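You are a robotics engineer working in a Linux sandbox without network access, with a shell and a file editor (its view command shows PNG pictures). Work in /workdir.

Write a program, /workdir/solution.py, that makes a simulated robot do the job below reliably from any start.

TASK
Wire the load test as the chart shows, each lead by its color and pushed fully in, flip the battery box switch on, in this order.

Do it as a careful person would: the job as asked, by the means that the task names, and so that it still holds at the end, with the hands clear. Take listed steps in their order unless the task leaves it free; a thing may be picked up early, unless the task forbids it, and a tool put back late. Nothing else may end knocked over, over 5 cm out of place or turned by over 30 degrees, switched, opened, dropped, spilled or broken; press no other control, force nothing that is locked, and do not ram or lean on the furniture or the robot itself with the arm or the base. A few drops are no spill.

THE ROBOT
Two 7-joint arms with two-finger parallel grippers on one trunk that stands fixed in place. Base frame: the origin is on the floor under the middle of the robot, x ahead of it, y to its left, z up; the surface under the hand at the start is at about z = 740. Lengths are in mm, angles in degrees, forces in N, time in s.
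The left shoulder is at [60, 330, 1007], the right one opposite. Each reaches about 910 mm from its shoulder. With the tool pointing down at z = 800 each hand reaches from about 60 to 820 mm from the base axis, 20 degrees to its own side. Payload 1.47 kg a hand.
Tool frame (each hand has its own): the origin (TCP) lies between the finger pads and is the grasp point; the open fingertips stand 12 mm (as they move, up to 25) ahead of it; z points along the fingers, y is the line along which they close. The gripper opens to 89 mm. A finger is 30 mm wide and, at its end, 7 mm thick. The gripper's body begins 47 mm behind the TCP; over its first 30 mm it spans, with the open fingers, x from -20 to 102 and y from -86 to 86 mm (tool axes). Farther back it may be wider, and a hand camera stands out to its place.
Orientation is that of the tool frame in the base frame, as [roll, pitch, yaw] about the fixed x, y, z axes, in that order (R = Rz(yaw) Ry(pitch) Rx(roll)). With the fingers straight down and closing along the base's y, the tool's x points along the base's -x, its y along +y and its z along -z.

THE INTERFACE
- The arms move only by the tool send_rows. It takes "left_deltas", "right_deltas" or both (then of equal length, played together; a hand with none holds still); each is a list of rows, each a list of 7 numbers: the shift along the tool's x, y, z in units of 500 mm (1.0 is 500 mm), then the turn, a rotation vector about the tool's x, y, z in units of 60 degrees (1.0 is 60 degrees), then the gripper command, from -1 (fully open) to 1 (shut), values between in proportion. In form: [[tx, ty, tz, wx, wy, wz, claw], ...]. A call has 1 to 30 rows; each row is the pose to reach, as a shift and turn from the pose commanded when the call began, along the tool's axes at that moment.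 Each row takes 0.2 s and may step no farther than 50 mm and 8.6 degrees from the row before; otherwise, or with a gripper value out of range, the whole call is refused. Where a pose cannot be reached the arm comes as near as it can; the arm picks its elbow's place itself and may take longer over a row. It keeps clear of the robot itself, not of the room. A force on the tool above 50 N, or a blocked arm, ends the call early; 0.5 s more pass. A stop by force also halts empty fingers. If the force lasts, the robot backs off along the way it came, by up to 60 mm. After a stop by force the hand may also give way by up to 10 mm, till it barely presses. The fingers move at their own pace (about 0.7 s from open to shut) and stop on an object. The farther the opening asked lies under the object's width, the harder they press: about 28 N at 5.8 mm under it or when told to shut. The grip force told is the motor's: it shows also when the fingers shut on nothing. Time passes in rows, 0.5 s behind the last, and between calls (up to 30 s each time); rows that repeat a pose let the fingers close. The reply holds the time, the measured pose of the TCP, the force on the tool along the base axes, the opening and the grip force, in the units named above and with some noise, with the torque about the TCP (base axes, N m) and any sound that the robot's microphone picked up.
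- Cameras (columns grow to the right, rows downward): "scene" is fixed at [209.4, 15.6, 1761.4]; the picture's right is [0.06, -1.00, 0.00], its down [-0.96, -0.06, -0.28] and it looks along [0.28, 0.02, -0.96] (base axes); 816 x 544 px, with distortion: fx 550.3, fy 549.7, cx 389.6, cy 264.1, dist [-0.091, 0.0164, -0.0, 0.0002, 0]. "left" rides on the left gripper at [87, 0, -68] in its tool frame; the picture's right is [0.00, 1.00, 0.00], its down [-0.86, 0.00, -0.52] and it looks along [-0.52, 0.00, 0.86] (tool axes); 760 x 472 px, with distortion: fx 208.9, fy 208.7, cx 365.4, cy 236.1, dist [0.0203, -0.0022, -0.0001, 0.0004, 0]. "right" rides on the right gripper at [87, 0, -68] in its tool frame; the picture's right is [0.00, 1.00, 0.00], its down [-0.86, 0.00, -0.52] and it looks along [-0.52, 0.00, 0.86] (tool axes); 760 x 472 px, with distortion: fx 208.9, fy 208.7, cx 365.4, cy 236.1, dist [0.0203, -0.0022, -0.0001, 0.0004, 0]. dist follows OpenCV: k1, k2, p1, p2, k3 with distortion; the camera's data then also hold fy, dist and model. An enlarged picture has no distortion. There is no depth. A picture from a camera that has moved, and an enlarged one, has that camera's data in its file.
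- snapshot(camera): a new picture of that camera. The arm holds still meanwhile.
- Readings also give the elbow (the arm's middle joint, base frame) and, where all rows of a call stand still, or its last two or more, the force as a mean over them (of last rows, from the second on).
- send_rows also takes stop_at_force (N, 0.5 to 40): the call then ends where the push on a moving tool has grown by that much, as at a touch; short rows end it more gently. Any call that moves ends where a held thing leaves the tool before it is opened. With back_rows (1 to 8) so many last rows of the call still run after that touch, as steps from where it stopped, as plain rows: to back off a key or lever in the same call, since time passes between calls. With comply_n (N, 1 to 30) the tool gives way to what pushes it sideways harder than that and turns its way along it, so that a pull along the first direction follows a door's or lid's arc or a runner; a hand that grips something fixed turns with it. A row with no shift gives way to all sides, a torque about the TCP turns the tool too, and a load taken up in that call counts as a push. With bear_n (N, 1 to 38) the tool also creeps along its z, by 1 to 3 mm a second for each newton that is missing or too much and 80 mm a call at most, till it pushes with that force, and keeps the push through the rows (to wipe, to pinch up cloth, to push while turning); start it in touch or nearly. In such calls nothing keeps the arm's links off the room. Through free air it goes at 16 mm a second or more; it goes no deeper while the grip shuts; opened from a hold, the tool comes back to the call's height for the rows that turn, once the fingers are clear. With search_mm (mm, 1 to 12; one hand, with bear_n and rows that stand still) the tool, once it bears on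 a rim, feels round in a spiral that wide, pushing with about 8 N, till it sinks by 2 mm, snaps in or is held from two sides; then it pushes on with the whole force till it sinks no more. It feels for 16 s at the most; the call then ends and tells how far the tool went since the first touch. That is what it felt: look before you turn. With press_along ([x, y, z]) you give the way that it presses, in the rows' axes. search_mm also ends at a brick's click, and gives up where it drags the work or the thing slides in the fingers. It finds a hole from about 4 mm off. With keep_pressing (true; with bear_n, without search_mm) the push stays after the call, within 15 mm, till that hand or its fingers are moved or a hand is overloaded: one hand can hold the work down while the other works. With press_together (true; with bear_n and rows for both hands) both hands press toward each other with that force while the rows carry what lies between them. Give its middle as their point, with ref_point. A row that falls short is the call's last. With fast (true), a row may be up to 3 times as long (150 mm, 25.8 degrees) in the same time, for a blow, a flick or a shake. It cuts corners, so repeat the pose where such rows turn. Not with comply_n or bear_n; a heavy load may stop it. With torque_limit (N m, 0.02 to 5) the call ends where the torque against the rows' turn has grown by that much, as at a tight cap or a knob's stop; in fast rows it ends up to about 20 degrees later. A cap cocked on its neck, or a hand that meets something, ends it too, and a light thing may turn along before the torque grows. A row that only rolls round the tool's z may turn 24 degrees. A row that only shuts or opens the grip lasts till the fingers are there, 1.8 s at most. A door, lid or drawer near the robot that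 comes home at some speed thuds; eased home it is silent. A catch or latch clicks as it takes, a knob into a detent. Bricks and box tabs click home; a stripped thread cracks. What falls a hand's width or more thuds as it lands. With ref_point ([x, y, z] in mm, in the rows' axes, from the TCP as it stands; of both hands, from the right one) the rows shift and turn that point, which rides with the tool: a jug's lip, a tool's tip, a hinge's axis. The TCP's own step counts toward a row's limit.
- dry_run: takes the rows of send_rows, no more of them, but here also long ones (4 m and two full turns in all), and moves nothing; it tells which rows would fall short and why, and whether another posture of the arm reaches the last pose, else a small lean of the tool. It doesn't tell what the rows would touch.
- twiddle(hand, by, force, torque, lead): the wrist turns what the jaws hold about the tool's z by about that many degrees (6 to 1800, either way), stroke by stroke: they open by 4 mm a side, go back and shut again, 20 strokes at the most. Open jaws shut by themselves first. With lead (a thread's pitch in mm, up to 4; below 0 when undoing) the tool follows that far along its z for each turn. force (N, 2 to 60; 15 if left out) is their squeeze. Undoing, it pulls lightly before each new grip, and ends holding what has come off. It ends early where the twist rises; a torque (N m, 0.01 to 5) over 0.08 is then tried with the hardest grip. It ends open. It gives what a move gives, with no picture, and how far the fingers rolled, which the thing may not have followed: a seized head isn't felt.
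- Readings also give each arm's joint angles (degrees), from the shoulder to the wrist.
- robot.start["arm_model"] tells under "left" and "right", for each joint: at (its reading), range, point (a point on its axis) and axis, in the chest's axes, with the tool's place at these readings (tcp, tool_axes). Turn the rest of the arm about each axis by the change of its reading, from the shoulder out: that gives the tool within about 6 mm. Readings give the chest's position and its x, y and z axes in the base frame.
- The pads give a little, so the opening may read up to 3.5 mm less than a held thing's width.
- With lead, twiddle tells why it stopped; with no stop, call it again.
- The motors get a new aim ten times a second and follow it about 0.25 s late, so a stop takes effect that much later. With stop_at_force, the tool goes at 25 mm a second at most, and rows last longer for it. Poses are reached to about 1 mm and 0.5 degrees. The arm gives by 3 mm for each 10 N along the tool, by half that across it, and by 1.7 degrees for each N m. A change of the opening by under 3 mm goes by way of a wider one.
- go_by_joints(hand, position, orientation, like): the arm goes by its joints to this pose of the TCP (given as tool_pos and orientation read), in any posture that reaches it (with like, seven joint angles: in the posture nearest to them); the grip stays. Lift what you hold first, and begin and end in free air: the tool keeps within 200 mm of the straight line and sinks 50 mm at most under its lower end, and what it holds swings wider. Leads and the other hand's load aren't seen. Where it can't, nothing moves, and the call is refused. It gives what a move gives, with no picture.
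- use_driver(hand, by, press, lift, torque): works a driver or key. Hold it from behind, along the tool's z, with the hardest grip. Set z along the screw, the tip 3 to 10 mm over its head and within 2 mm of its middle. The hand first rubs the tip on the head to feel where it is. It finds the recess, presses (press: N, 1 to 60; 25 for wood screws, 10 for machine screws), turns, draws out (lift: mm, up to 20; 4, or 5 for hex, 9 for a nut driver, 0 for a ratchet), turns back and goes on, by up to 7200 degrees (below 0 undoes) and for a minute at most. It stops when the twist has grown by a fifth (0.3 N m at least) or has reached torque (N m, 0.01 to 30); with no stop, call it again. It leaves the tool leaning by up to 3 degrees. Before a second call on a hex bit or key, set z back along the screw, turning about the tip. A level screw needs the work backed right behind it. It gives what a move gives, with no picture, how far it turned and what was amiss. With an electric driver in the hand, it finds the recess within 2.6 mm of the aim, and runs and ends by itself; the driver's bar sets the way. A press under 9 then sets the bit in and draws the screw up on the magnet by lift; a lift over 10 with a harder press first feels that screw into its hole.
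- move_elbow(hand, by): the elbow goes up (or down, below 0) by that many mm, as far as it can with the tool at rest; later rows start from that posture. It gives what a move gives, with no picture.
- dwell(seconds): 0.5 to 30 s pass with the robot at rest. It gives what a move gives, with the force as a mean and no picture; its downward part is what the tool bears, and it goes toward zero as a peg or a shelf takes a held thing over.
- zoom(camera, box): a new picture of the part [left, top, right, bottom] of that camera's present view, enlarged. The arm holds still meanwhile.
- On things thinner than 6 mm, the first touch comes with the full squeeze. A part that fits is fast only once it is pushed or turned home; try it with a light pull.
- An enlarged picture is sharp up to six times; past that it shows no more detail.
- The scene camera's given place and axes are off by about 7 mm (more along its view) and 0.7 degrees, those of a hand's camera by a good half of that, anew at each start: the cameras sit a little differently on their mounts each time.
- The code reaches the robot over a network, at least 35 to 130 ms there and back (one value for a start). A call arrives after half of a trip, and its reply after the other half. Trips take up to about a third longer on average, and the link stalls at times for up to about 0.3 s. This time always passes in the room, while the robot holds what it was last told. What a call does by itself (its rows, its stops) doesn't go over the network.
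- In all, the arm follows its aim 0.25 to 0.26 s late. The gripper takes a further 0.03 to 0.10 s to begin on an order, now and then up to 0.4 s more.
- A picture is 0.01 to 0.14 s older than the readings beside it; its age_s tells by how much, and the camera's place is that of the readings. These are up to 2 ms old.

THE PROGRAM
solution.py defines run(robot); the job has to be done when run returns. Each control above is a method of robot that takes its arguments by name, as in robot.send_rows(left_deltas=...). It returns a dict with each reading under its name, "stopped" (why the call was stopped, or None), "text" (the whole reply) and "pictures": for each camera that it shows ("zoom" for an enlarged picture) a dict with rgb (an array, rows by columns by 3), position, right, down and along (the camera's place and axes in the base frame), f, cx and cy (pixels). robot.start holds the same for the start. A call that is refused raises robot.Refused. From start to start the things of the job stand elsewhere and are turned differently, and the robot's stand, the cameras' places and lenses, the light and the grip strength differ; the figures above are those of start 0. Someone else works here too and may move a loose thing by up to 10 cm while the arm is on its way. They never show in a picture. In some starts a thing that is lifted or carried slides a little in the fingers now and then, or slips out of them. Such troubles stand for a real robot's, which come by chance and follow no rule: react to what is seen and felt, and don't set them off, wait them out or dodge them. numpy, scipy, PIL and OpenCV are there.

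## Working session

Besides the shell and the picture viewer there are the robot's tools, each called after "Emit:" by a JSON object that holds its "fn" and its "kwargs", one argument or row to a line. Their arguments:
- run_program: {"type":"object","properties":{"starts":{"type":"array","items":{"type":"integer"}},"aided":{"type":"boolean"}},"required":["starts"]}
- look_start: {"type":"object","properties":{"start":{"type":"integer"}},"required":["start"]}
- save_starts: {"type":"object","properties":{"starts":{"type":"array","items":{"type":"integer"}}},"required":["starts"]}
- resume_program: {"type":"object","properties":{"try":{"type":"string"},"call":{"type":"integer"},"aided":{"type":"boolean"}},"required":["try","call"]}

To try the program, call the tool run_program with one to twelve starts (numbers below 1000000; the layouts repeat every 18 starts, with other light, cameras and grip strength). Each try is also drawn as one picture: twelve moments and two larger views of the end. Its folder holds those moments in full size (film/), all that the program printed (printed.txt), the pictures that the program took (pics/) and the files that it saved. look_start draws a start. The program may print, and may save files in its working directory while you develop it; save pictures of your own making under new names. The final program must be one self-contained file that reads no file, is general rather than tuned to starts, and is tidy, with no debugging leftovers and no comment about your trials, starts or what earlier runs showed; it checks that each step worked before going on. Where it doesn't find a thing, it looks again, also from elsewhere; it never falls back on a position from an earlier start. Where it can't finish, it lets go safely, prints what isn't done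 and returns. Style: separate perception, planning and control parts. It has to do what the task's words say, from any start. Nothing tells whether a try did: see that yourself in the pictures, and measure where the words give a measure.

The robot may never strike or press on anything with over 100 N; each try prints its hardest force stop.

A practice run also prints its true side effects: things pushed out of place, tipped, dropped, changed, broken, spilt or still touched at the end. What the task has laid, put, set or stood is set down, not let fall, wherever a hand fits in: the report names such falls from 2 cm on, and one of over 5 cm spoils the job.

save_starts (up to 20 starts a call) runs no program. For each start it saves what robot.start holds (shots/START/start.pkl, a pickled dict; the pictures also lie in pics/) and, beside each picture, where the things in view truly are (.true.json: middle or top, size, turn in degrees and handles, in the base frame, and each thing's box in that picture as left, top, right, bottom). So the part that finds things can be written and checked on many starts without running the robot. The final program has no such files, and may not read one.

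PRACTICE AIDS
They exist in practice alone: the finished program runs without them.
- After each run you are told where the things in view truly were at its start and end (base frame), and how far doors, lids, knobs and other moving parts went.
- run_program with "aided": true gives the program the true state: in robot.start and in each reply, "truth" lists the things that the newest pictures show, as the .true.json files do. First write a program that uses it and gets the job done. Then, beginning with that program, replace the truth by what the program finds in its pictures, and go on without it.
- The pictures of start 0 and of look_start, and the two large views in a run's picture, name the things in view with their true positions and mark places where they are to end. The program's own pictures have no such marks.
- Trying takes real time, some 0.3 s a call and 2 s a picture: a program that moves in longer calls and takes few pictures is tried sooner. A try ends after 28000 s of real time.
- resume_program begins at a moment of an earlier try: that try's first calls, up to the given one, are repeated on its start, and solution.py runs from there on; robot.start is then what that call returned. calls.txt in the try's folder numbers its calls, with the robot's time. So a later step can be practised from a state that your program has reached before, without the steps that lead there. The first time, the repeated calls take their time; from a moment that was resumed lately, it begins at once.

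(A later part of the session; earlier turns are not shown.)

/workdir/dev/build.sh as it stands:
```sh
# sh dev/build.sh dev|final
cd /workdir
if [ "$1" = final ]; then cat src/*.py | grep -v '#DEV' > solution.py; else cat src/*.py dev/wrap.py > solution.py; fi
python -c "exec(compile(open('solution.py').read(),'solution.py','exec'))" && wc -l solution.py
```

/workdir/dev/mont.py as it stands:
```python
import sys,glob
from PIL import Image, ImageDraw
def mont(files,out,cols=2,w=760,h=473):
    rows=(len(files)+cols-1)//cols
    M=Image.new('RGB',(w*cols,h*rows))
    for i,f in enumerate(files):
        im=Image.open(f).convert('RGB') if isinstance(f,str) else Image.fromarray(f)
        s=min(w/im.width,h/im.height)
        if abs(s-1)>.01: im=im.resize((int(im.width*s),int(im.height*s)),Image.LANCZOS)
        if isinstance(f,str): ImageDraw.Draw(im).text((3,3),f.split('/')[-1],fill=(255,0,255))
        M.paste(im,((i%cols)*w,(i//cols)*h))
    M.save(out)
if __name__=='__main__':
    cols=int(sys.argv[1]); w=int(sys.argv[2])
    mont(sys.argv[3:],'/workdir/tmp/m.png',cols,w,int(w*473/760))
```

```bash
cd /workdir && cat src/32_work.py src/39_run.py src/31_eyes.py
```

```text
class Handler:
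    """Carries out one move with one hand."""

    GUARD = 2.5     # a lead that pulls harder than this has caught on something

    def __init__(self, hand, lookout, move):
        self.hand, self.boxes, self.homes, self.move = hand, lookout.boxes, lookout.homes, move
        self.grasp = move.grasp
        self.held = None        # the plug's middle and axis, in the tool's frame
        self.in_hole = move.begins_in_hole

    def _guarded(self, *poses, stride=5.0, **options):
        self.hand.go(*poses, stride=stride, stop_at_force=self.GUARD, **options)

    def _between_fingers(self):
        place, axes = self.hand.pose
        return self.hand.zoom(place + np.array([[-18, 20, 24], [-18, -20, 24]]) @ axes.T)

    def _plug_in_hand(self):
        """Where the held plug should be now."""
        place, axes = self.hand.pose
        centre, axis = place + axes @ self.held[0], axes @ self.held[1]
        return Plug(self.grasp.plug.colour, centre, yaw_of(axis), float(np.degrees(np.arcsin(axis[2]))))

    def _hold(self, plug):
        place, axes = self.hand.pose
        self.held = axes.T @ (plug.centre - place), axes.T @ plug.axis

    def _bringing(self, goal, out):
        """The tool's pose that has the held plug level, this far short of a goal."""
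        tilt = np.degrees(np.arctan2(self.held[1][2], -self.held[1][0]))
        axes = tool_axes(goal.yaw, tilt, self.move.roll)
        return goal.at(-out) - axes @ self.held[0], axes

    def approach(self):
        """Come to rest over the plug and look at it closely; it must still lie where it was seen."""
        hand, grasp = self.hand, self.grasp
        usual = hand.arm.follow(hand.joints, [raised(grasp.pose, HOVER)])
        if usual is None or np.abs(usual - self.move.posture).max() > 5:
            hand.take_posture(aloft(grasp.pose, SWING_HEIGHT), self.move.posture)
            print("   posture", self.move.posture.round(), hand.joints)  #DEV
        hand.go(raised(grasp.pose, HOVER), raised(grasp.pose, 70), opening=grasp.opening, rest=1)
        self._guarded(raised(grasp.pose, 52), rest=2)
        hand.aim = hand.pose
        view = hand.zoom(grasp.place + np.outer((-40, 50), heading(grasp.yaw)))
        if self.in_hole:
            plug = plug_in_socket(view, self.move.goal)
        else:
            leads = LeadView(view, hand.fingers + [box.bulk for box in self.boxes.values()], close=True)
            plug = (lead_at(leads, grasp.plug, grasp.place, grasp.yaw) if grasp.on_cable
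                    else plug_near(leads, grasp.plug))
        print("   close", plug and (plug.centre - grasp.plug.centre, round(wrap(plug.yaw - grasp.plug.yaw), 1)))  #DEV
        if plug is None or norm(plug.centre - grasp.plug.centre) > 6 or abs(wrap(plug.yaw - grasp.plug.yaw)) > 8:
            raise Setback("the lead is no longer where it was seen")
        if not (grasp.on_cable or self.in_hole):
            self.grasp = replace(grasp, plug=plug, place=plug.at(grasp.along),
                                 yaw=grasp.yaw + plug.yaw - grasp.plug.yaw)

    def take(self):
        """Lower the fingers round the plug, feel that nothing lies under them, and shut them."""
        hand, grasp = self.hand, self.grasp
        if lowest_point(grasp.pose) > TABLE + 2.5:
            self._guarded(grasp.pose, rest=1)
        else:
            self._guarded(raised(grasp.pose, 9))
            hand.move(raised(grasp.pose, -5), stride=1, stop_at_force=self.GUARD)
            print("   touch", round(lowest_point(hand.pose) - TABLE, 1), hand.force)  #DEV
            if lowest_point(hand.pose) > TABLE + 1.8:
                raise Setback("something lies under a finger")
            hand.go(hand.shifted(UP * (0.7 if grasp.on_cable else 1.2)))
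        hand.go(opening=0, rest=1)
        print("   gap", hand.gap, round(wrap(grasp.yaw - grasp.plug.yaw)))  #DEV
        if not (1.0 < hand.gap < 9.5 if grasp.on_cable else 8.5 < hand.gap < 12.5):
            raise Setback(f"the fingers shut to {hand.gap:.1f} mm")
        self._hold(grasp.held if grasp.on_cable or self.in_hole
                   else replace(grasp.held, yaw=yaw_of(-hand.pose[1][:, 0])))
        if self.move.socket and not self.in_hole:
            plug = held_plug(self._between_fingers(), self._plug_in_hand())
            if plug is None or norm(plug.centre - grasp.held.centre) > 4:
                raise Setback("the plug doesn't sit well in the fingers")
            self._hold(plug)

    def _carry(self, *poses):
        """Lift the fingertips to the move's height and bring them over the poses."""
        start = self.hand.shifted(-self.move.back * heading(self.grasp.yaw))
        up, *over = (raised(end, TABLE + self.move.lift - lowest_point(end)) for end in (start, *poses))
        self._guarded(start, up if up[0][2] > start[0][2] else start, *over, stride=20, rest=1)

    def lay(self):
        self._carry(self.grasp.carrying(self.move.goal))

    def line_up(self):
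        """Bring the pin before its hole, and see both; give the plug's seat as this camera has it."""
        hand, seat = self.hand, self.move.goal
        self._carry(self._bringing(seat, GATE), self._bringing(seat, PIN_LENGTH + 12))
        self._guarded(self._bringing(seat, PIN_LENGTH + 12), rest=2)
        hand.aim = hand.pose
        view, expected = self._between_fingers(), self._plug_in_hand()
        plug = held_plug(view, expected)
        hole = find_socket(view, seat.at(PLUG_FRONT), heading(seat.yaw + 90))
        print("   line up", None if plug is None else plug.centre - expected.centre, None if hole is None else hole - seat.at(PLUG_FRONT), hand.gap)  #DEV
        if plug is None or norm(plug.centre - expected.centre) > 3.5:
            raise Setback("the plug has shifted in the fingers")
        if hole is None:
            raise Setback("the socket isn't where it was seen")
        self._hold(plug)
        return Plug(seat.colour, view.slide(hole, seat.centre) - seat.axis * PLUG_FRONT, seat.yaw)

    def _short_of(self, seat):
        return (seat.centre - self._plug_in_hand().centre) @ seat.axis

    def _push_on(self, seat):
        return -self.hand.force @ seat.axis

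    def enter(self, seat):
        """Set the pin into the hole, feeling for it if need be."""
        hand = self.hand
        hand.go(self._bringing(seat, PIN_LENGTH + 3), stride=3)
        hand.go(hand.shifted(seat.axis * 8.5), stride=2, rest=2)
        print("   a", round(self._short_of(seat), 1), hand.force)  #DEV
        if self._short_of(seat) > PIN_LENGTH - 3.3 and self._push_on(seat) > 4:
            touch = self._short_of(seat)
            hand.move(rest=1, bear_n=10, search_mm=5, press_along=(hand.aim[1].T @ seat.axis).tolist())
            print("   s", round(self._short_of(seat), 1), hand.force, hand.reading["stopped"])  #DEV
            if self._short_of(seat) > touch - 1.8:
                raise Setback("the pin didn't find its hole")
        self.in_hole = True

    def push_home(self, seat):
        """Let the hole guide the pin in, then push till the plug snaps in.

        A box that stands free may slide first, at the most to the rail behind it.
        A plug that was found in its hole may have snapped before: it gets a short push, and a look must tell."""
        hand, name = self.hand, self.move.socket[0]
        strokes, force = (3, 16) if self.move.begins_in_hole else (16, 22)
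        leeway = BOX_LEEWAY - (self.boxes[name].middle - self.homes[name].middle) @ seat.axis
        hand.go(hand.shifted(seat.axis * max(self._short_of(seat) - 4, 0.5)), stride=2, rest=1, comply_n=3)
        hand.aim = hand.pose
        hand.go(hand.shifted(seat.axis * (max(self._short_of(seat), 0) + 3.5)), stride=8, rest=2)
        print("   b", round(self._short_of(seat), 1), hand.force, hand.heard, hand.gap)  #DEV
        while strokes and not hand.has_heard("snap") and hand.gap > 8.5 and self._push_on(seat) < force:
            if -self._short_of(seat) > leeway:
                raise Setback("the box gives way")
            hand.go(hand.shifted(-seat.axis * 3), hand.shifted(seat.axis * 4), stride=8, rest=2)
            strokes -= 1
            print("   b", round(self._short_of(seat), 1), hand.force, hand.heard, hand.gap)  #DEV
        if not (hand.has_heard("snap") or self.move.begins_in_hole):
            raise Setback("the plug didn't snap in")
        if self._push_on(seat) < 13:
            hand.go(hand.shifted(seat.axis * 1.5), rest=1)

    def let_go(self):
        """Open the fingers, take back what the arm has given in a push, and lift them off the plug."""
        hand, inward = self.hand, self.move.goal.axis
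        hand.move(opening=max(self.grasp.opening, 15.0))
        place, axes = hand.shifted(inward * ((hand.pose[0] - hand.aim[0]) @ inward)) if self.in_hole else hand.aim
        hand.move((place, axes), (place - axes[:, 2] * 55, axes), stride=12)

    def _lower(self):
        hand = self.hand
        hand.move(hand.shifted(UP * (TABLE + 1.2 - lowest_point(hand.aim))), stride=3, stop_at_force=self.GUARD)

    def set_down(self):
        """Put what is held on the table, clear of the boxes; where the arm can't, put it back where it lay."""
        hand, taken = self.hand, self.grasp.pose
        excess = hand.aim[0][0] + 110 - min(box.middle[0] for box in self.boxes.values())
        if self.move.socket and lowest_point(hand.aim) > TABLE + 20 and excess > 0:
            hand.move(hand.shifted(-self.move.goal.axis * excess), stride=5, stop_at_force=self.GUARD)
        self._lower()
        if hand.fell_short:
            hand.move(raised(taken, hand.aim[0][2] - taken[0][2]), stride=20, stop_at_force=self.GUARD)
            self._lower()

    def carry_out(self):
        self.hand.heard.clear()
        self.approach()
        try:
            self.take()
            if self.move.socket is None:
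                self.lay()
            elif self.in_hole:
                self.push_home(self.move.goal)
            else:
                seat = self.line_up()
                self.enter(seat)
                self.push_home(seat)
        finally:
            if self.held is not None and self.hand.gap > 1.0 and not self.in_hole:
                self.set_down()
            self.let_go()


def press_rocker(hand, rocker, battery):
    """Press the rocker's ON end with the shut fingertips, then feel whether it has stayed down."""
    tip, axes = rocker - battery.leftward * ROCKER_ARM + UP * FINGER_REACH, tool_axes(battery.yaw, 0)
    hand.go((tip + UP * 60, axes), opening=0)
    hand.settle((tip + UP * 16, axes))
    for force in (6.0, 1.5):
        hand.move((tip - UP * 3, axes), stride=1, stop_at_force=force)
        height = lowest_point(hand.pose) - TABLE
        print("   press", round(height, 1), hand.force, hand.heard)  #DEV
        hand.settle((tip + UP * 16, axes))
    if abs(height - ROCKER_DOWN) > 1.8:
        raise Setback("the switch didn't stay down")


class Job:
    """The whole job, step by step."""

    ROUNDS = 48

    def __init__(self, robot):
        self.robot = robot
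        self.hands = {name: Hand(robot, name) for name in SIDE}
        self.lookout = Lookout(robot, self.hands)
        self.history = History()
        self.snapped = set()        # the sockets whose plugs went home and haven't been seen to stand out since
        self.wired = set()          # those of them whose plugs the last look didn't miss
        self.proud = {}             # and of these, the ones whose plugs stand out a little, with the plugs
        self.switched_on = False

    def _posture_for(self, name, poses):
        return self.hands[name].arm.posture_for(self.hands[name].joints, poses)

    def _attempt(self, title, step, *arguments):
        """Do a step and tell whether it worked; if not, say why and take the hands out of the way."""
        try:
            step(*arguments)
            return True
        except (Setback, self.robot.Refused) as trouble:
            print(f"{title}: {trouble}")
            self._clear_hands()
            return False

    def _clear_hands(self):
        for hand in self.hands.values():
            try:
                self.lookout.park(hand)
            except (Setback, self.robot.Refused) as trouble:
                print(f"clearing the hands: {trouble}")

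    def _inspect(self):
        """Strike off the plugs that are no longer home; give those that stick in their holes."""
        plugs, out = self.lookout.inspect(self.snapped)
        print("inspect", {k: round(float(v), 1) for k, v in out.items()})  #DEV
        self.snapped -= {socket for socket in out if out[socket] > SNAP_PLAY}
        self.wired = self.snapped & set(plugs)
        self.proud = {socket: plug for socket, plug in plugs.items() if socket in self.wired and out[socket] > FLUSH}
        return {socket: plug for socket, plug in plugs.items() if socket not in self.wired}

    def _next_move(self, in_doubt):
        """Look, from other places too while a plug is missing or nothing can be done, and choose a move."""
        half_in = {}
        for look in range(3):
            relief = self.lookout.survey(heading(180 * look + 50 * self.history.rounds) * 30 * (look > 0))
            if look == (0 if in_doubt else 1) and self.history.rounds > 1:
                half_in = self._inspect()
            boxes, taken = self.lookout.boxes, self.wired | set(half_in)
            loose = relief.loose_plugs([seated_plug(boxes, COLOUR_OF[socket], socket) for socket in taken])
            print("loose", [(p.colour, (p.centre - self.lookout.centre).round().tolist(), round(p.yaw), round(p.pitch), round(float(p.q), 2)) for p in loose])  #DEV
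            planner = Planner(boxes, relief, loose, taken, self._posture_for, self.history)
            move = next(planner.moves(half_in), None) if look or len(loose) + len(taken) == len(COLOUR_OF) else None
            note(self, planner, move)  #DEV
            if move:
                return move
        self.history.blanks += 1
        raise Setback("no plug was found that can be taken")

    def _make(self, move):
        hand = self.hands[move.hand]
        self.history.begin(move)
        self.snapped -= {move.socket} - self.wired
        Handler(hand, self.lookout, move).carry_out()
        self.history.finish(move)
        if move.socket:
            self.snapped.add(move.socket)
            self.wired.add(move.socket)
        self.lookout.park(hand)
        if hand.has_heard("pop"):
            raise Setback("a plug was heard coming out")

    def _advance(self, in_doubt):
        self._make(self._next_move(in_doubt))

    def _confirm(self):
        """See that every plug is home, and push flush those that stand out a little."""
        while True:
            relief = self.lookout.survey()
            self._inspect()
            if self.wired != set(COLOUR_OF):
                raise Setback("not every plug is home")
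            planner = Planner(self.lookout.boxes, relief, [], self.wired, self._posture_for, self.history)
            move = next(planner.last_pushes(self.proud), None)
            if move is None:
                return
            note(self, planner, move)  #DEV
            self._make(move)

    def _wire(self):
        smooth = True
        while self.history.rounds < self.ROUNDS and self.history.blanks < 3:
            self.history.rounds += 1
            if self.wired != set(COLOUR_OF):
                smooth = self._attempt("wiring", self._advance, not smooth)
            elif self._attempt("checking", self._confirm):
                return True
            else:
                smooth = False
        return False

    def _switch_on(self):
        hand = self.hands["left"]
        press_rocker(hand, self.lookout.find_rocker(hand), self.lookout.boxes["battery"])
        self.switched_on = True

    def do(self):
        if any(self._attempt("finding the boxes", self.lookout.find_boxes) for _ in range(2)) and self._wire():
            any(self._attempt("switching on", self._switch_on) for _ in range(3))
        self._clear_hands()

    def report(self):
        for name, label in sorted((set(COLOUR_OF) - self.wired) | set(self.proud)):
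            print(f"Not done: the {COLOUR_OF[name, label]} plug is not fully in {name} {label}.")
        if not self.switched_on:
            print("Not done: the switch is not on.")
        elif not self.proud:
            print("Done: all ten plugs are fully in, and the switch is on.")


def run(robot):
    job = Job(robot)
    job.do()
    job.report()
def viewing_pose(point, yaw, tilt, distance, sight=45.0):
    """The tool's pose from which its camera sees a point this far off, sight degrees off the tool's z."""
    axes = tool_axes(yaw, tilt)
    return point - axes @ (HAND_CAMERA + distance * heading(180, 90 - sight)), axes


class Lookout:
    """Carries the hand cameras round and keeps what they have found."""

    def __init__(self, robot, hands):
        self.robot, self.hands = robot, hands
        self.boxes, self.homes, self.prints = {}, {}, {}
        self.centre = np.mean([hand.pose[0] for hand in hands.values()], axis=0) * [1, 0, 0] + [150, 0, TABLE]

    def park(self, hand):
        """Take a hand out of the other one's way, and back into its usual posture."""
        pose = self.centre + [-150, 400 * SIDE[hand.name], 280], tool_axes(0, 0)
        hand.rise(170)
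        hand.reach(pose, opening=18, stride=45, rest=1)
        if hand.fell_short or np.abs(hand.joints - hand.arm.follow(Arm.ELBOW_OUT, [pose])).max() > 30:
            hand.take_posture(pose)

    def _sight(self, hand, guess, yaw, tilt, distance, margin=35):
        hand.settle(viewing_pose(guess.middle, guess.yaw + yaw, tilt, distance), opening=FULL_GAP)
        view = hand.zoom(guess.front(margin + 5))
        return view, find_box(view, guess, margin)

    def _search(self, hand, guesses):
        """Find a box near one of the guesses, from several sides if need be; tell how it was seen."""
        for (yaw, tilt, distance, margin), guess in product(
                ((0, 8, 290, 35), (18, 15, 300, 50), (-18, 15, 300, 50), (0, 20, 330, 90)), guesses):
            view, found = self._sight(hand, guess, yaw, tilt, distance, margin)
            if found:
                self.boxes[guess.name] = found[0]
                self.prints[guess.name] = print_on_front(view, found[0])[0]
                return view.picture, guess.name, found[1]
        raise Setback(f"the {guesses[0].name} box was not found")

    def _battery_guesses(self):
        left = self.hands["left"]
        for place in ([380.0, 260.0, 1080.0], [420.0, 120.0, 1120.0], [420.0, 400.0, 1120.0]):
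            left.settle((np.array(place), tool_axes(0, 10)))
            guesses = yellow_boxes(left.snapshot())
            if guesses:
                return guesses[:2]
        raise Setback("the battery box was not found")

    def find_boxes(self):
        """Find the four boxes, and from their sockets how each hand's camera sits."""
        for name, hand in self.hands.items():
            hand.take_posture((np.array([380.0, 260 * SIDE[name], 1080.0]), tool_axes(0, 10)))
        guesses = self._battery_guesses()
        self.centre = guesses[0].middle + [0, -220, -SOCKET_HEIGHT]
        self.park(self.hands["right"])
        names = list(SOCKETS)
        for hand, own in zip(self.hands.values(), (names[:3], names[2:])):
            sightings, side = [], SIDE[hand.name]
            for name in own:
                if name != "battery":
                    guesses = [self.boxes.get(name) or self.boxes[names[names.index(name) - 1]].neighbour(name)]
                sightings.append(self._search(hand, guesses))
                for angle in ((30 * side, 15, 250), (-25 * side, 8, 230), (0, 8, 190)) if name == own[1] else ():
                    view, found = self._sight(hand, self.boxes[name], *angle)
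                    sightings += [(view.picture, name, found[1])] if found else []
            hand.mount, fitted = calibrate(sightings, self.boxes)
            print(hand.name, len(sightings), hand.mount)  #DEV
            self.boxes.update(fitted)
            for picture, name, _ in sightings[::-1]:
                self.prints[name] = print_on_front(View(picture, hand.mount), fitted[name])[0]
            self.park(hand)
        self.homes = dict(self.boxes)
        self.centre = np.mean([box.middle for box in self.boxes.values()], axis=0) - UP * SOCKET_HEIGHT

    def _follow_boxes(self, views):
        for name, box in self.boxes.items():
            nearest = sorted(views, key=lambda view: abs(view.place[1] - box.middle[1]))
            searches = [(0.0, 25.0)] + [(nearer, 110.0) for nearer in (0.0, 30.0, -30.0, 60.0, 90.0)]
            for (nearer, margin), view in product(searches, nearest[:3]):
                guess = Box(name, box.middle - nearer * box.inward, box.yaw)
                found, match = follow_box(view, guess, self.prints[name], margin)
                if match > 0.28 + margin / 1000:
                    self.boxes[name] = found
                    break
            print("   box", name, found.middle, round(found.yaw, 1), round(match, 2))  #DEV

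    def survey(self, offset=np.zeros(3)):
        """Look the table over from six places, see where the boxes stand now, and give the relief."""
        shots = []
        for name, hand in self.hands.items():
            for back, out, tilt in ((265, 300, 6), (265, 70, 6), (120, 170, -15)):
                axes = tool_axes(0, tilt)
                eye = self.centre + [-back, out * SIDE[name], 330] + offset
                hand.reach((eye - axes @ HAND_CAMERA, axes), stride=45, rest=2)
                shots.append((hand.zoom_past_fingers(), hand.fingers))
            self.park(hand)
        self._follow_boxes([view for view, _ in shots if view.place[0] < self.centre[0] - 190])
        solids = [box.bulk for box in self.boxes.values()]
        return Relief([LeadView(view, solids + fingers) for view, fingers in shots],
                      self.centre + [-380, -430, 0], self.centre + [40, 460, 0])

    def inspect(self, expected):
        """Look down on the sockets, once more where an expected plug doesn't show flush.

        Give the plug in each socket that has one, and how far it stands out."""
        plugs, out = {}, {}
        for hand, names in zip(self.hands.values(), (list(SOCKETS)[:2], list(SOCKETS)[2:])):
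            for name, (look, tilt) in product(names, enumerate((18, 14))):
                box, sockets = self.boxes[name], [(name, label) for label, _ in SOCKETS[name]]
                if look and all(out.get(socket, PIN_LENGTH) < FLUSH for socket in expected & set(sockets)):
                    continue
                hand.settle(viewing_pose(box.middle - box.inward * 20, box.yaw, tilt, 250, 0), stride=45)
                view = hand.zoom(np.concatenate([box.front(25), box.front(25) - box.inward * 60]))
                for socket in sockets:
                    seat = seat_in_view(view, seated_plug(self.boxes, COLOUR_OF[socket], socket))
                    plug = plug_in_socket(view, seat)
                    if plug:
                        plugs[socket], out[socket] = plug, (seat.centre - plug.centre) @ seat.axis
                print("   look", look, name, [round(float(out.get(s, 99)), 1) for s in sockets], hand.fell_short)  #DEV
            self.park(hand)
        return plugs, out

    def find_rocker(self, hand):
        """The middle of the battery box's switch."""
        battery = self.boxes["battery"]
        top = battery.middle + battery.inward * 25 + UP * (SWITCH_HEIGHT - SOCKET_HEIGHT)
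        for tilt, distance in ((-10, 200), (0, 240), (-15, 280)):
            hand.settle(viewing_pose(top, battery.yaw, tilt, distance, 15), opening=0)
            rocker = find_switch(hand.zoom(top + np.array([[-35, -50, 0], [35, 50, 0]])), battery)
            if rocker is not None:
                return rocker
        raise Setback("the switch was not found")
```

Emit:
{"fn": "resume_program", "kwargs": {
  "try": "022_start160261",
  "call": 484
}}

```text
start 160261: the program ran to its end; ended at 967 s after 87 calls; force stops 0; side effects: none; picture: runs/025_start160261/film.png
truly, at the start (base frame, mm): black banana lead middle [299.0, 212.0, 742.0]; black rig plug middle [410.0, 185.0, 745.0], turned 63.0 degrees; black rig plug middle [386.0, 139.0, 745.0], turned 63.0 degrees; red banana lead middle [325.0, 93.0, 742.0]; red rig plug middle [438.0, 78.0, 745.0], turned 69.0 degrees; red rig plug middle [419.0, 29.0, 745.0], turned 69.0 degrees; yellow banana lead middle [276.0, 304.0, 742.0]; yellow rig plug middle [390.0, 313.0, 745.0], turned 81.0 degrees; yellow rig plug middle [382.0, 262.0, 745.0], turned 81.0 degrees; orange banana lead middle [316.0, -200.0, 742.0]; orange rig plug middle [422.0, -158.0, 745.0], turned 98.0 degrees; orange rig plug middle [430.0, -209.0, 745.0], turned 98.0 degrees; blue banana lead middle [291.0, -102.0, 742.0]; blue rig plug middle [385.0, -36.0, 745.0], turned 112.0 degrees; blue rig plug middle [404.0, -84.0, 745.0], turned 112.0 degrees; battery box switch middle [499.0, 280.0, 827.0], turned to -12.0 degrees (shut -12.0, open 12.0)
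truly, at the end (base frame, mm): black banana lead middle [380.0, 140.0, 760.0]; black rig plug middle [466.0, 254.0, 782.0], turned 98.0 degrees; black rig plug middle [482.0, 44.0, 782.0], turned 98.0 degrees; red banana lead middle [376.0, 221.0, 762.0]; red rig plug middle [461.0, 294.0, 782.0], turned 98.0 degrees; red rig plug middle [501.0, 169.0, 782.0], turned 90.0 degrees; yellow banana lead middle [405.0, 61.0, 768.0]; yellow rig plug middle [488.0, 5.0, 782.0], turned 98.0 degrees; yellow rig plug middle [501.0, 129.0, 782.0], turned 89.0 degrees; orange banana lead middle [386.0, -89.0, 763.0]; orange rig plug middle [494.0, -35.0, 782.0], turned 98.0 degrees; orange rig plug middle [494.0, -146.0, 782.0], turned 80.0 degrees; blue banana lead middle [386.0, -123.0, 762.0]; blue rig plug middle [500.0, -75.0, 782.0], turned 98.0 degrees; blue rig plug middle [487.0, -185.0, 782.0], turned 79.0 degrees; battery box switch middle [499.0, 279.0, 827.0], turned to 12.0 degrees (shut -12.0, open 12.0)
truly, parts that move: battery box switch turns from -12 (shut) to 12 (open) degrees: -12 at the start, -12 to 12 on the way, 12 at the end
```

```bash
cd /workdir && cat runs/025_start160261/out.txt; ls runs/025_start160261/pics | tail -30
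```

```text
   box battery [474.2  273.93 782.  ] 7.6 0.35
   box ammeter [511.6  147.78 782.  ] -0.3 0.71
   box converter [501.78 -13.45 782.  ] 7.9 0.64
   box load [ 500.86 -167.26  782.  ] -10.6 0.35
   look 0 battery [0.2, 0.0] False
   look 0 ammeter [0.0, 0.0] False
   look 0 converter [0.0, 0.2, 0.4, 1.6] False
   look 1 converter [-0.4, 0.0, 0.2, 1.4] False
   look 0 load [0.2, 0.0] False
inspect {('battery', '+'): 0.2, ('battery', '-'): 0.0, ('ammeter', 'IN'): 0.0, ('ammeter', 'OUT'): 0.0, ('converter', 'IN-'): -0.4, ('converter', 'IN+'): 0.0, ('converter', 'OUT+'): 0.2, ('converter', 'OUT-'): 1.4, ('load', '+'): 0.2, ('load', '-'): 0.0}
== 0 call 41 t 892.9 [] ('right', 'blue', ('converter', 'OUT-'), -9.0, 22.0, array([1., 0., 0.]), 42.0, 0.0) []
   close (array([1.08, 0.25, 0.  ]), np.float64(0.0))
   gap 10.7 0
   b -0.2 [-8.62  0.08  3.85] [] 10.7
   b -0.5 [-16.21  -1.63   7.05] [] 10.7
   box battery [474.19 273.9  782.  ] 7.7 0.35
   box ammeter [511.73 147.97 782.  ] -0.3 0.69
   box converter [501.56 -13.45 782.  ] 8.0 0.65
   box load [ 500.87 -167.27  782.  ] -10.6 0.35
   look 0 battery [0.0, 0.0] False
   look 0 ammeter [-0.2, 0.0] False
   look 0 converter [0.0, 0.0, 0.2, 0.0] False
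   look 0 load [0.2, 0.0] False
inspect {('battery', '+'): 0.0, ('battery', '-'): 0.0, ('ammeter', 'IN'): -0.2, ('ammeter', 'OUT'): 0.0, ('converter', 'IN-'): 0.0, ('converter', 'IN+'): 0.0, ('converter', 'OUT+'): 0.2, ('converter', 'OUT-'): 0.0, ('load', '+'): 0.2, ('load', '-'): 0.0}
   press 88.4 [0.5 0.  1.1] ['heard: click']
   press 88.8 [-0.7 -1.   0.1] ['heard: click']
Done: all ten plugs are fully in, and the switch is on.
real 146 cpu 11
570_zoom.json
570_zoom.png
572_zoom.json
572_zoom.png
574_zoom.json
574_zoom.png
578_zoom.json
578_zoom.png
590_zoom.json
590_zoom.png
592_zoom.json
592_zoom.png
594_zoom.json
594_zoom.png
597_zoom.json
597_zoom.png
599_zoom.json
599_zoom.png
601_zoom.json
601_zoom.png
604_zoom.json
604_zoom.png
606_zoom.json
606_zoom.png
609_zoom.json
609_zoom.png
611_zoom.json
611_zoom.png
614_zoom.json
614_zoom.png
```

```bash
cd /workdir && ls runs/025_start160261/pics | grep png | tr '\n' ' '; cat dev/lib.py | head -40
```

```text
535_left.png 536_right.png 538_zoom.png 540_zoom.png 544_zoom.png 546_zoom.png 551_zoom.png 553_zoom.png 555_zoom.png 558_zoom.png 560_zoom.png 562_zoom.png 565_zoom.png 567_zoom.png 570_zoom.png 572_zoom.png 574_zoom.png 578_zoom.png 590_zoom.png 592_zoom.png 594_zoom.png 597_zoom.png 599_zoom.png 601_zoom.png 604_zoom.png 606_zoom.png 609_zoom.png 611_zoom.png 614_zoom.png import glob, pickle, sys, os
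sys.path.insert(0,'/workdir/dev')
from mont import mont
exec(''.join(open(f).read() for f in sorted(glob.glob('/workdir/src/*.py'))))
np.set_printoptions(precision=2,suppress=True,linewidth=200)
def load(run):
    return pickle.load(open(glob.glob(f'/workdir/runs/{run}/log.pkl')[0],'rb'))
def picture(e,c=None):
    p=dict(e['reply']['pictures'][c] if c else list(e['reply']['pictures'].values())[0]); p['rgb']=cv2.imdecode(p['rgb'],1); return p
def pics(L): return [i for i,e in enumerate(L) if e['call'] in('zoom','snapshot')]
def cal(run): return pickle.load(open(f'/workdir/runs/{run}/cal.pkl','rb'))
def notes(r): return [l[:230] for l in r['text'].split('\n') if not l.startswith(('left_','right_','chest','t:','left joints','right joints'))]
def show(L,a,b,J=False):
    for i in range(a,min(b,len(L))):
        e=L[i]; r=e['reply']; k=e['kw']
        h='left' if 'left_deltas' in k else 'right' if 'right_deltas' in k else k.get('hand')
        if h: print(i,h[0],r['t'],len(k.get(h+'_deltas',[])),r[h+'_tool_pos'],r[h+'_orientation'],'F',r[h+'_wrist_force'],r[h+'_finger_gap'],r[h+'_joint angles'] if J else '',{a:b for a,b in k.items() if 'deltas' not in a and np.isscalar(b)},notes(r))
        else: print(i,e['call'],k)

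import time
COL=dict(red=(255,0,0),black=(0,0,0),yellow=(220,200,0),orange=(255,130,0),blue=(0,60,255))
def body(b): return np.array([b.middle+b.inward*d+b.leftward*s*(BOX_WIDTH[b.name]/2+3)+UP*z for d in(-3,100) for s in(-1,1) for z in(-42,100)])
def pose(L,i,h):
    r=next(L[j]['reply'] for j in range(i,-1,-1) if h+'_tool_pos' in L[j]['reply'])
    return np.array(r[h+'_tool_pos']),Rotation.from_euler('xyz',r[h+'_orientation'],degrees=True).as_matrix(),r[h+'_finger_gap']
def fingers(p,A,gap): return [p+np.array([[x,s*(gap/2+y),z] for x in(-17,17) for y,z in((-1,27),(9,27),(-1,-20),(22,-20))])@A.T for s in(-1,1)]
def tplugs(L,i): return [Plug(t['name'].split()[0],np.array(t['centre']),wrap(t['yaw']-90),90-t['tilt']) for t in L[i]['reply'].get('truth',[]) if 'plug' in t['name']]
def draw(R):
    im=np.full(R.points.shape,255,np.uint8); im[R.room<=0]=200; H=im.copy()
    for c in ['black','red','yellow','orange','blue']:
        k=R.girth[c]>0; im[k]=COL[c]; H[k]=cv2.applyColorMap(np.uint8(R.height[c]*4),cv2.COLORMAP_JET)[...,::-1][k]
    return [im[::-1,::-1].copy(),H[::-1,::-1].copy()]

def states(run): return pickle.load(open(f'/workdir/runs/{run}/states.pkl','rb'))
def survey_at(L,S):
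    I=[i for i in pics(L) if i<S['call']][-NV:]
    boxes={n:Box(n,*b) for n,b in S['boxes'].items()}
    return I,boxes,[LeadView(View(picture(L[i]),S['mounts'][L[i]['kw']['camera']]),[b.bulk for b in boxes.values()]+fingers(*pose(L,i,L[i]['kw']['camera']))) for i in I]
NV=6
def maps(run,ks=None,cols=3):
```

```bash
cd /workdir && python -c "
import cv2,numpy as np
a=[cv2.imread(f'runs/025_start160261/pics/{n}_zoom.png') for n in (570,609)]
a=[cv2.resize(x,(900,int(900*x.shape[0]/x.shape[1]))) for x in a]
cv2.imwrite('tmp/m.png',np.vstack(a))"; python dev/resume_end.py 023_start727145
```

```text
left 6 [-0.31 -0.25 -5.8  -0.14  0.02  0.36]
right 5 [-1.77 -2.06  3.74 -0.21 -0.2  -0.04]
{'battery': ([662.0429982013018, 230.7805099515475, 782.0], 0.4267826605485254), 'ammeter': ([662.604461822082, 102.31957305942976, 782.0], 2.071021884763752), 'converter': ([658.3410344366446, -60.04762958098745, 782.0], 2.036387080122296), 'load': ([660.7806226444527, -218.98347186611159, 782.0], 0.6926358474624976)}
```

View /workdir/tmp/m.png

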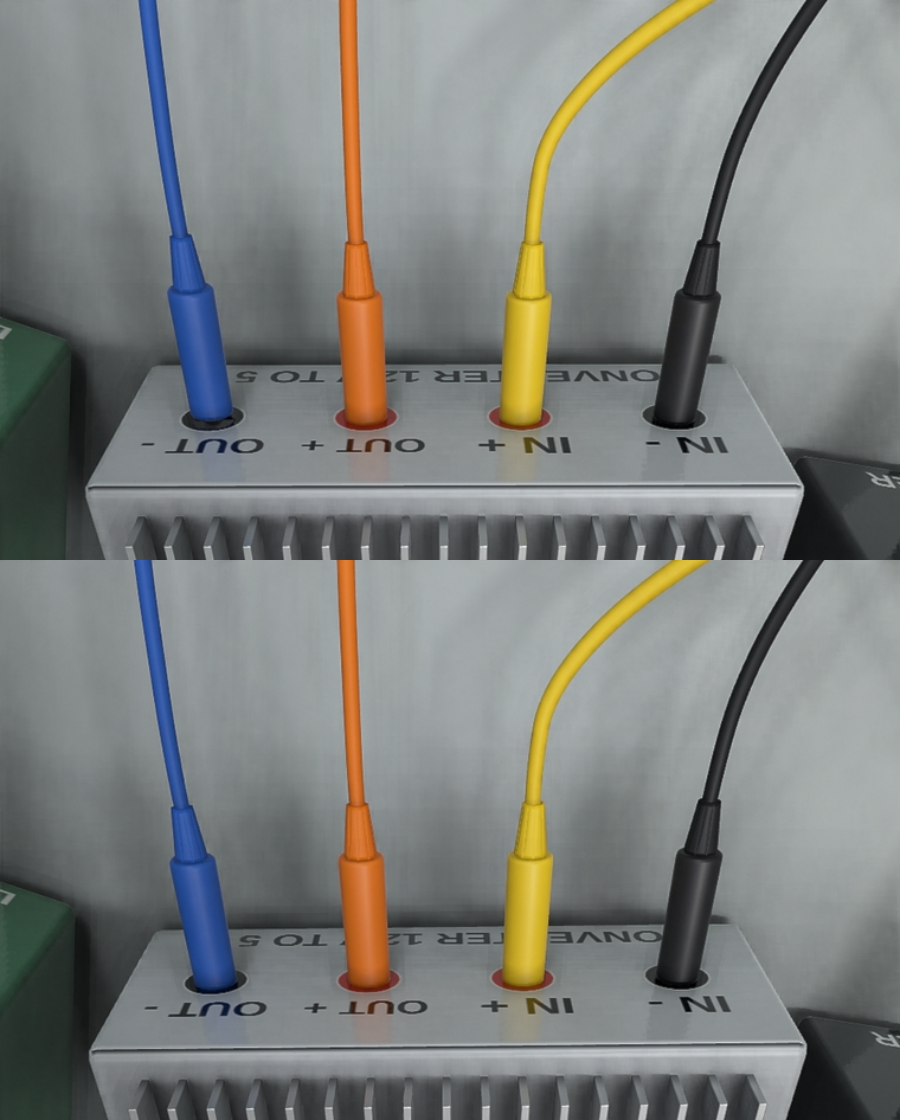

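Emit:
{"fn": "resume_program", "kwargs": {
  "try": "023_start727145",
  "call": 568
}}

```text
start 727145: the program ran to its end; ended at 1060 s after 90 calls; force stops 0; side effects: none; picture: runs/026_start727145/film.png
truly, at the start (base frame, mm): black banana lead middle [484.0, 166.0, 742.0]; black rig plug middle [596.0, 146.0, 745.0], turned 66.0 degrees; black rig plug middle [575.0, 98.0, 745.0], turned 66.0 degrees; red banana lead middle [468.0, 15.0, 742.0]; red rig plug middle [581.0, 32.0, 745.0], turned 85.0 degrees; red rig plug middle [577.0, -20.0, 745.0], turned 85.0 degrees; yellow banana lead middle [448.0, 332.0, 742.0]; yellow rig plug middle [554.0, 289.0, 745.0], turned 55.0 degrees; yellow rig plug middle [524.0, 247.0, 745.0], turned 55.0 degrees; orange banana lead middle [379.0, -132.0, 744.0]; orange rig plug middle [486.0, -174.0, 745.0], turned 64.0 degrees; orange rig plug middle [453.0, -217.0, 745.0], turned 53.0 degrees; blue banana lead middle [408.0, -102.0, 742.0]; blue rig plug middle [514.0, -60.0, 745.0], turned 96.0 degrees; blue rig plug middle [522.0, -112.0, 745.0], turned 99.0 degrees; battery box switch middle [686.0, 231.0, 827.0], turned to -12.0 degrees (shut -12.0, open 12.0)
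truly, at the end (base frame, mm): black banana lead middle [556.0, 105.0, 761.0]; black rig plug middle [650.0, 210.0, 782.0], turned 90.0 degrees; black rig plug middle [652.0, -1.0, 782.0], turned 91.0 degrees; red banana lead middle [544.0, 183.0, 762.0]; red rig plug middle [650.0, 250.0, 782.0], turned 90.0 degrees; red rig plug middle [649.0, 121.0, 782.0], turned 92.0 degrees; yellow banana lead middle [559.0, 13.0, 764.0]; yellow rig plug middle [652.0, -40.0, 782.0], turned 90.0 degrees; yellow rig plug middle [651.0, 81.0, 782.0], turned 92.0 degrees; orange banana lead middle [544.0, -138.0, 762.0]; orange rig plug middle [652.0, -81.0, 782.0], turned 90.0 degrees; orange rig plug middle [650.0, -198.0, 782.0], turned 90.0 degrees; blue banana lead middle [544.0, -180.0, 762.0]; blue rig plug middle [652.0, -121.0, 782.0], turned 90.0 degrees; blue rig plug middle [650.0, -238.0, 782.0], turned 90.0 degrees; battery box switch middle [686.0, 230.0, 827.0], turned to 12.0 degrees (shut -12.0, open 12.0)
truly, parts that move: battery box switch turns from -12 (shut) to 12 (open) degrees: -12 at the start, -12 to 12 on the way, 12 at the end
```

```bash
cd /workdir && grep -v -e "   box" -e "^inspect" runs/026_start727145/out.txt; python dev/resume_end.py 022_start45848 >/dev/null
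```

```text
   look 0 battery [-0.2, -0.2] False
   look 0 ammeter [-0.2, 0.2] False
   look 0 converter [1.4, 0.2, 0.2, 0.0] False
   look 1 converter [1.6, 0.0, 0.0, -0.2] False
   look 0 load [0.0, 0.0] False
== 0 call 41 t 981.7 [] ('left', 'black', ('converter', 'IN-'), -9.0, 22.0, array([-0.,  2.,  0.]), 42.0, 0.0) []
   close (array([-0.77,  2.03,  0.  ]), np.float64(0.0))
   gap 10.7 0
   b -1.1 [-8.15  3.21  2.82] [] 10.7
   b -3.9 [-9.16  3.76  2.31] [] 10.7
   b -5.5 [-15.05   5.39   2.95] [] 10.7
   b -6.5 [-22.75   8.93   6.4 ] [] 10.7
   look 0 battery [0.0, 0.0] False
   look 0 ammeter [0.0, 0.2] False
   look 0 converter [0.2, 0.0, 0.0, 0.0] False
   look 0 load [0.0, -0.2] False
   press 88.8 [ 0.  -0.8  1.5] ['heard: click']
   press 89.0 [ 0.3  0.  -0.2] ['heard: click']
Done: all ten plugs are fully in, and the switch is on.
real 150 cpu 12
```

Emit:
{"fn": "resume_program", "kwargs": {
  "try": "022_start45848",
  "call": 599
}}

```text
start 45848: the program ran to its end; ended at 1190 s after 92 calls; force stops 0; side effects: none; picture: runs/027_start45848/film.png
truly, at the start (base frame, mm): black banana lead middle [452.0, 154.0, 742.0]; black rig plug middle [566.0, 154.0, 745.0], turned 77.0 degrees; black rig plug middle [554.0, 104.0, 745.0], turned 77.0 degrees; red banana lead middle [488.0, -23.0, 744.0]; red rig plug middle [587.0, 37.0, 745.0], turned 109.0 degrees; red rig plug middle [601.0, -13.0, 745.0], turned 107.0 degrees; yellow banana lead middle [485.0, 236.0, 742.0]; yellow rig plug middle [595.0, 265.0, 745.0], turned 92.0 degrees; yellow rig plug middle [597.0, 213.0, 745.0], turned 92.0 degrees; orange banana lead middle [415.0, -191.0, 742.0]; orange rig plug middle [529.0, -186.0, 745.0], turned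 79.0 degrees; orange rig plug middle [519.0, -237.0, 745.0], turned 79.0 degrees; blue banana lead middle [448.0, -95.0, 743.0]; blue rig plug middle [560.0, -93.0, 745.0], turned 78.0 degrees; blue rig plug middle [554.0, -137.0, 745.0], turned 79.0 degrees; battery box switch middle [677.0, 241.0, 827.0], turned to -12.0 degrees (shut -12.0, open 12.0)
truly, at the end (base frame, mm): black banana lead middle [553.0, 107.0, 760.0]; black rig plug middle [643.0, 217.0, 782.0], turned 96.0 degrees; black rig plug middle [652.0, 3.0, 782.0], turned 90.0 degrees; red banana lead middle [557.0, 193.0, 766.0]; red rig plug middle [651.0, 121.0, 782.0], turned 87.0 degrees; red rig plug middle [639.0, 257.0, 782.0], turned 96.0 degrees; yellow banana lead middle [558.0, 16.0, 764.0]; yellow rig plug middle [652.0, -37.0, 782.0], turned 90.0 degrees; yellow rig plug middle [648.0, 81.0, 782.0], turned 87.0 degrees; orange banana lead middle [544.0, -132.0, 762.0]; orange rig plug middle [652.0, -78.0, 782.0], turned 90.0 degrees; orange rig plug middle [649.0, -196.0, 782.0], turned 83.0 degrees; blue banana lead middle [540.0, -168.0, 763.0]; blue rig plug middle [652.0, -117.0, 782.0], turned 90.0 degrees; blue rig plug middle [643.0, -235.0, 782.0], turned 81.0 degrees; battery box switch middle [677.0, 240.0, 827.0], turned to 12.0 degrees (shut -12.0, open 12.0)
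truly, parts that move: battery box switch turns from -12 (shut) to 12 (open) degrees: -12 at the start, -12 to 12 on the way, 12 at the end
```

```bash
cd /workdir && grep -v -e "   box" -e "^inspect" runs/027_start45848/out.txt; sh dev/build.sh dev
```

```text
   look 0 battery [0.0, 0.0] False
   look 0 ammeter [0.0, 0.2] False
   look 0 converter [-0.2, 0.0, 0.0, 0.0] False
   look 0 load [0.8, 0.0] False
   look 1 load [0.8, 0.0] False
== 0 call 43 t 1112.3 [] ('right', 'orange', ('load', '+'), -9.0, 22.0, array([1., 1., 0.]), 42.0, 0.0) []
   close (array([-0.17,  0.27,  0.  ]), np.float64(0.0))
   gap 10.8 0
   b 0.3 [-9.64 -0.15  4.89] [] 10.8
   b -3.3 [-10.78   1.9    2.98] [] 10.8
   b -6.8 [-11.34   2.22   3.34] [] 10.8
   b -6.9 [-20.46  -0.1    7.08] [] 10.8
   look 0 battery [0.0, -0.2] False
   look 0 ammeter [-0.2, 0.2] False
   look 0 converter [-0.2, 0.2, 0.2, 0.0] False
   look 0 load [0.2, 0.2] False
   press 89.2 [-0.4  0.   1. ] ['heard: click']
   press 88.9 [-0.7 -0.2  0.3] ['heard: click']
Done: all ten plugs are fully in, and the switch is on.
real 182 cpu 12
1837 solution.py
```

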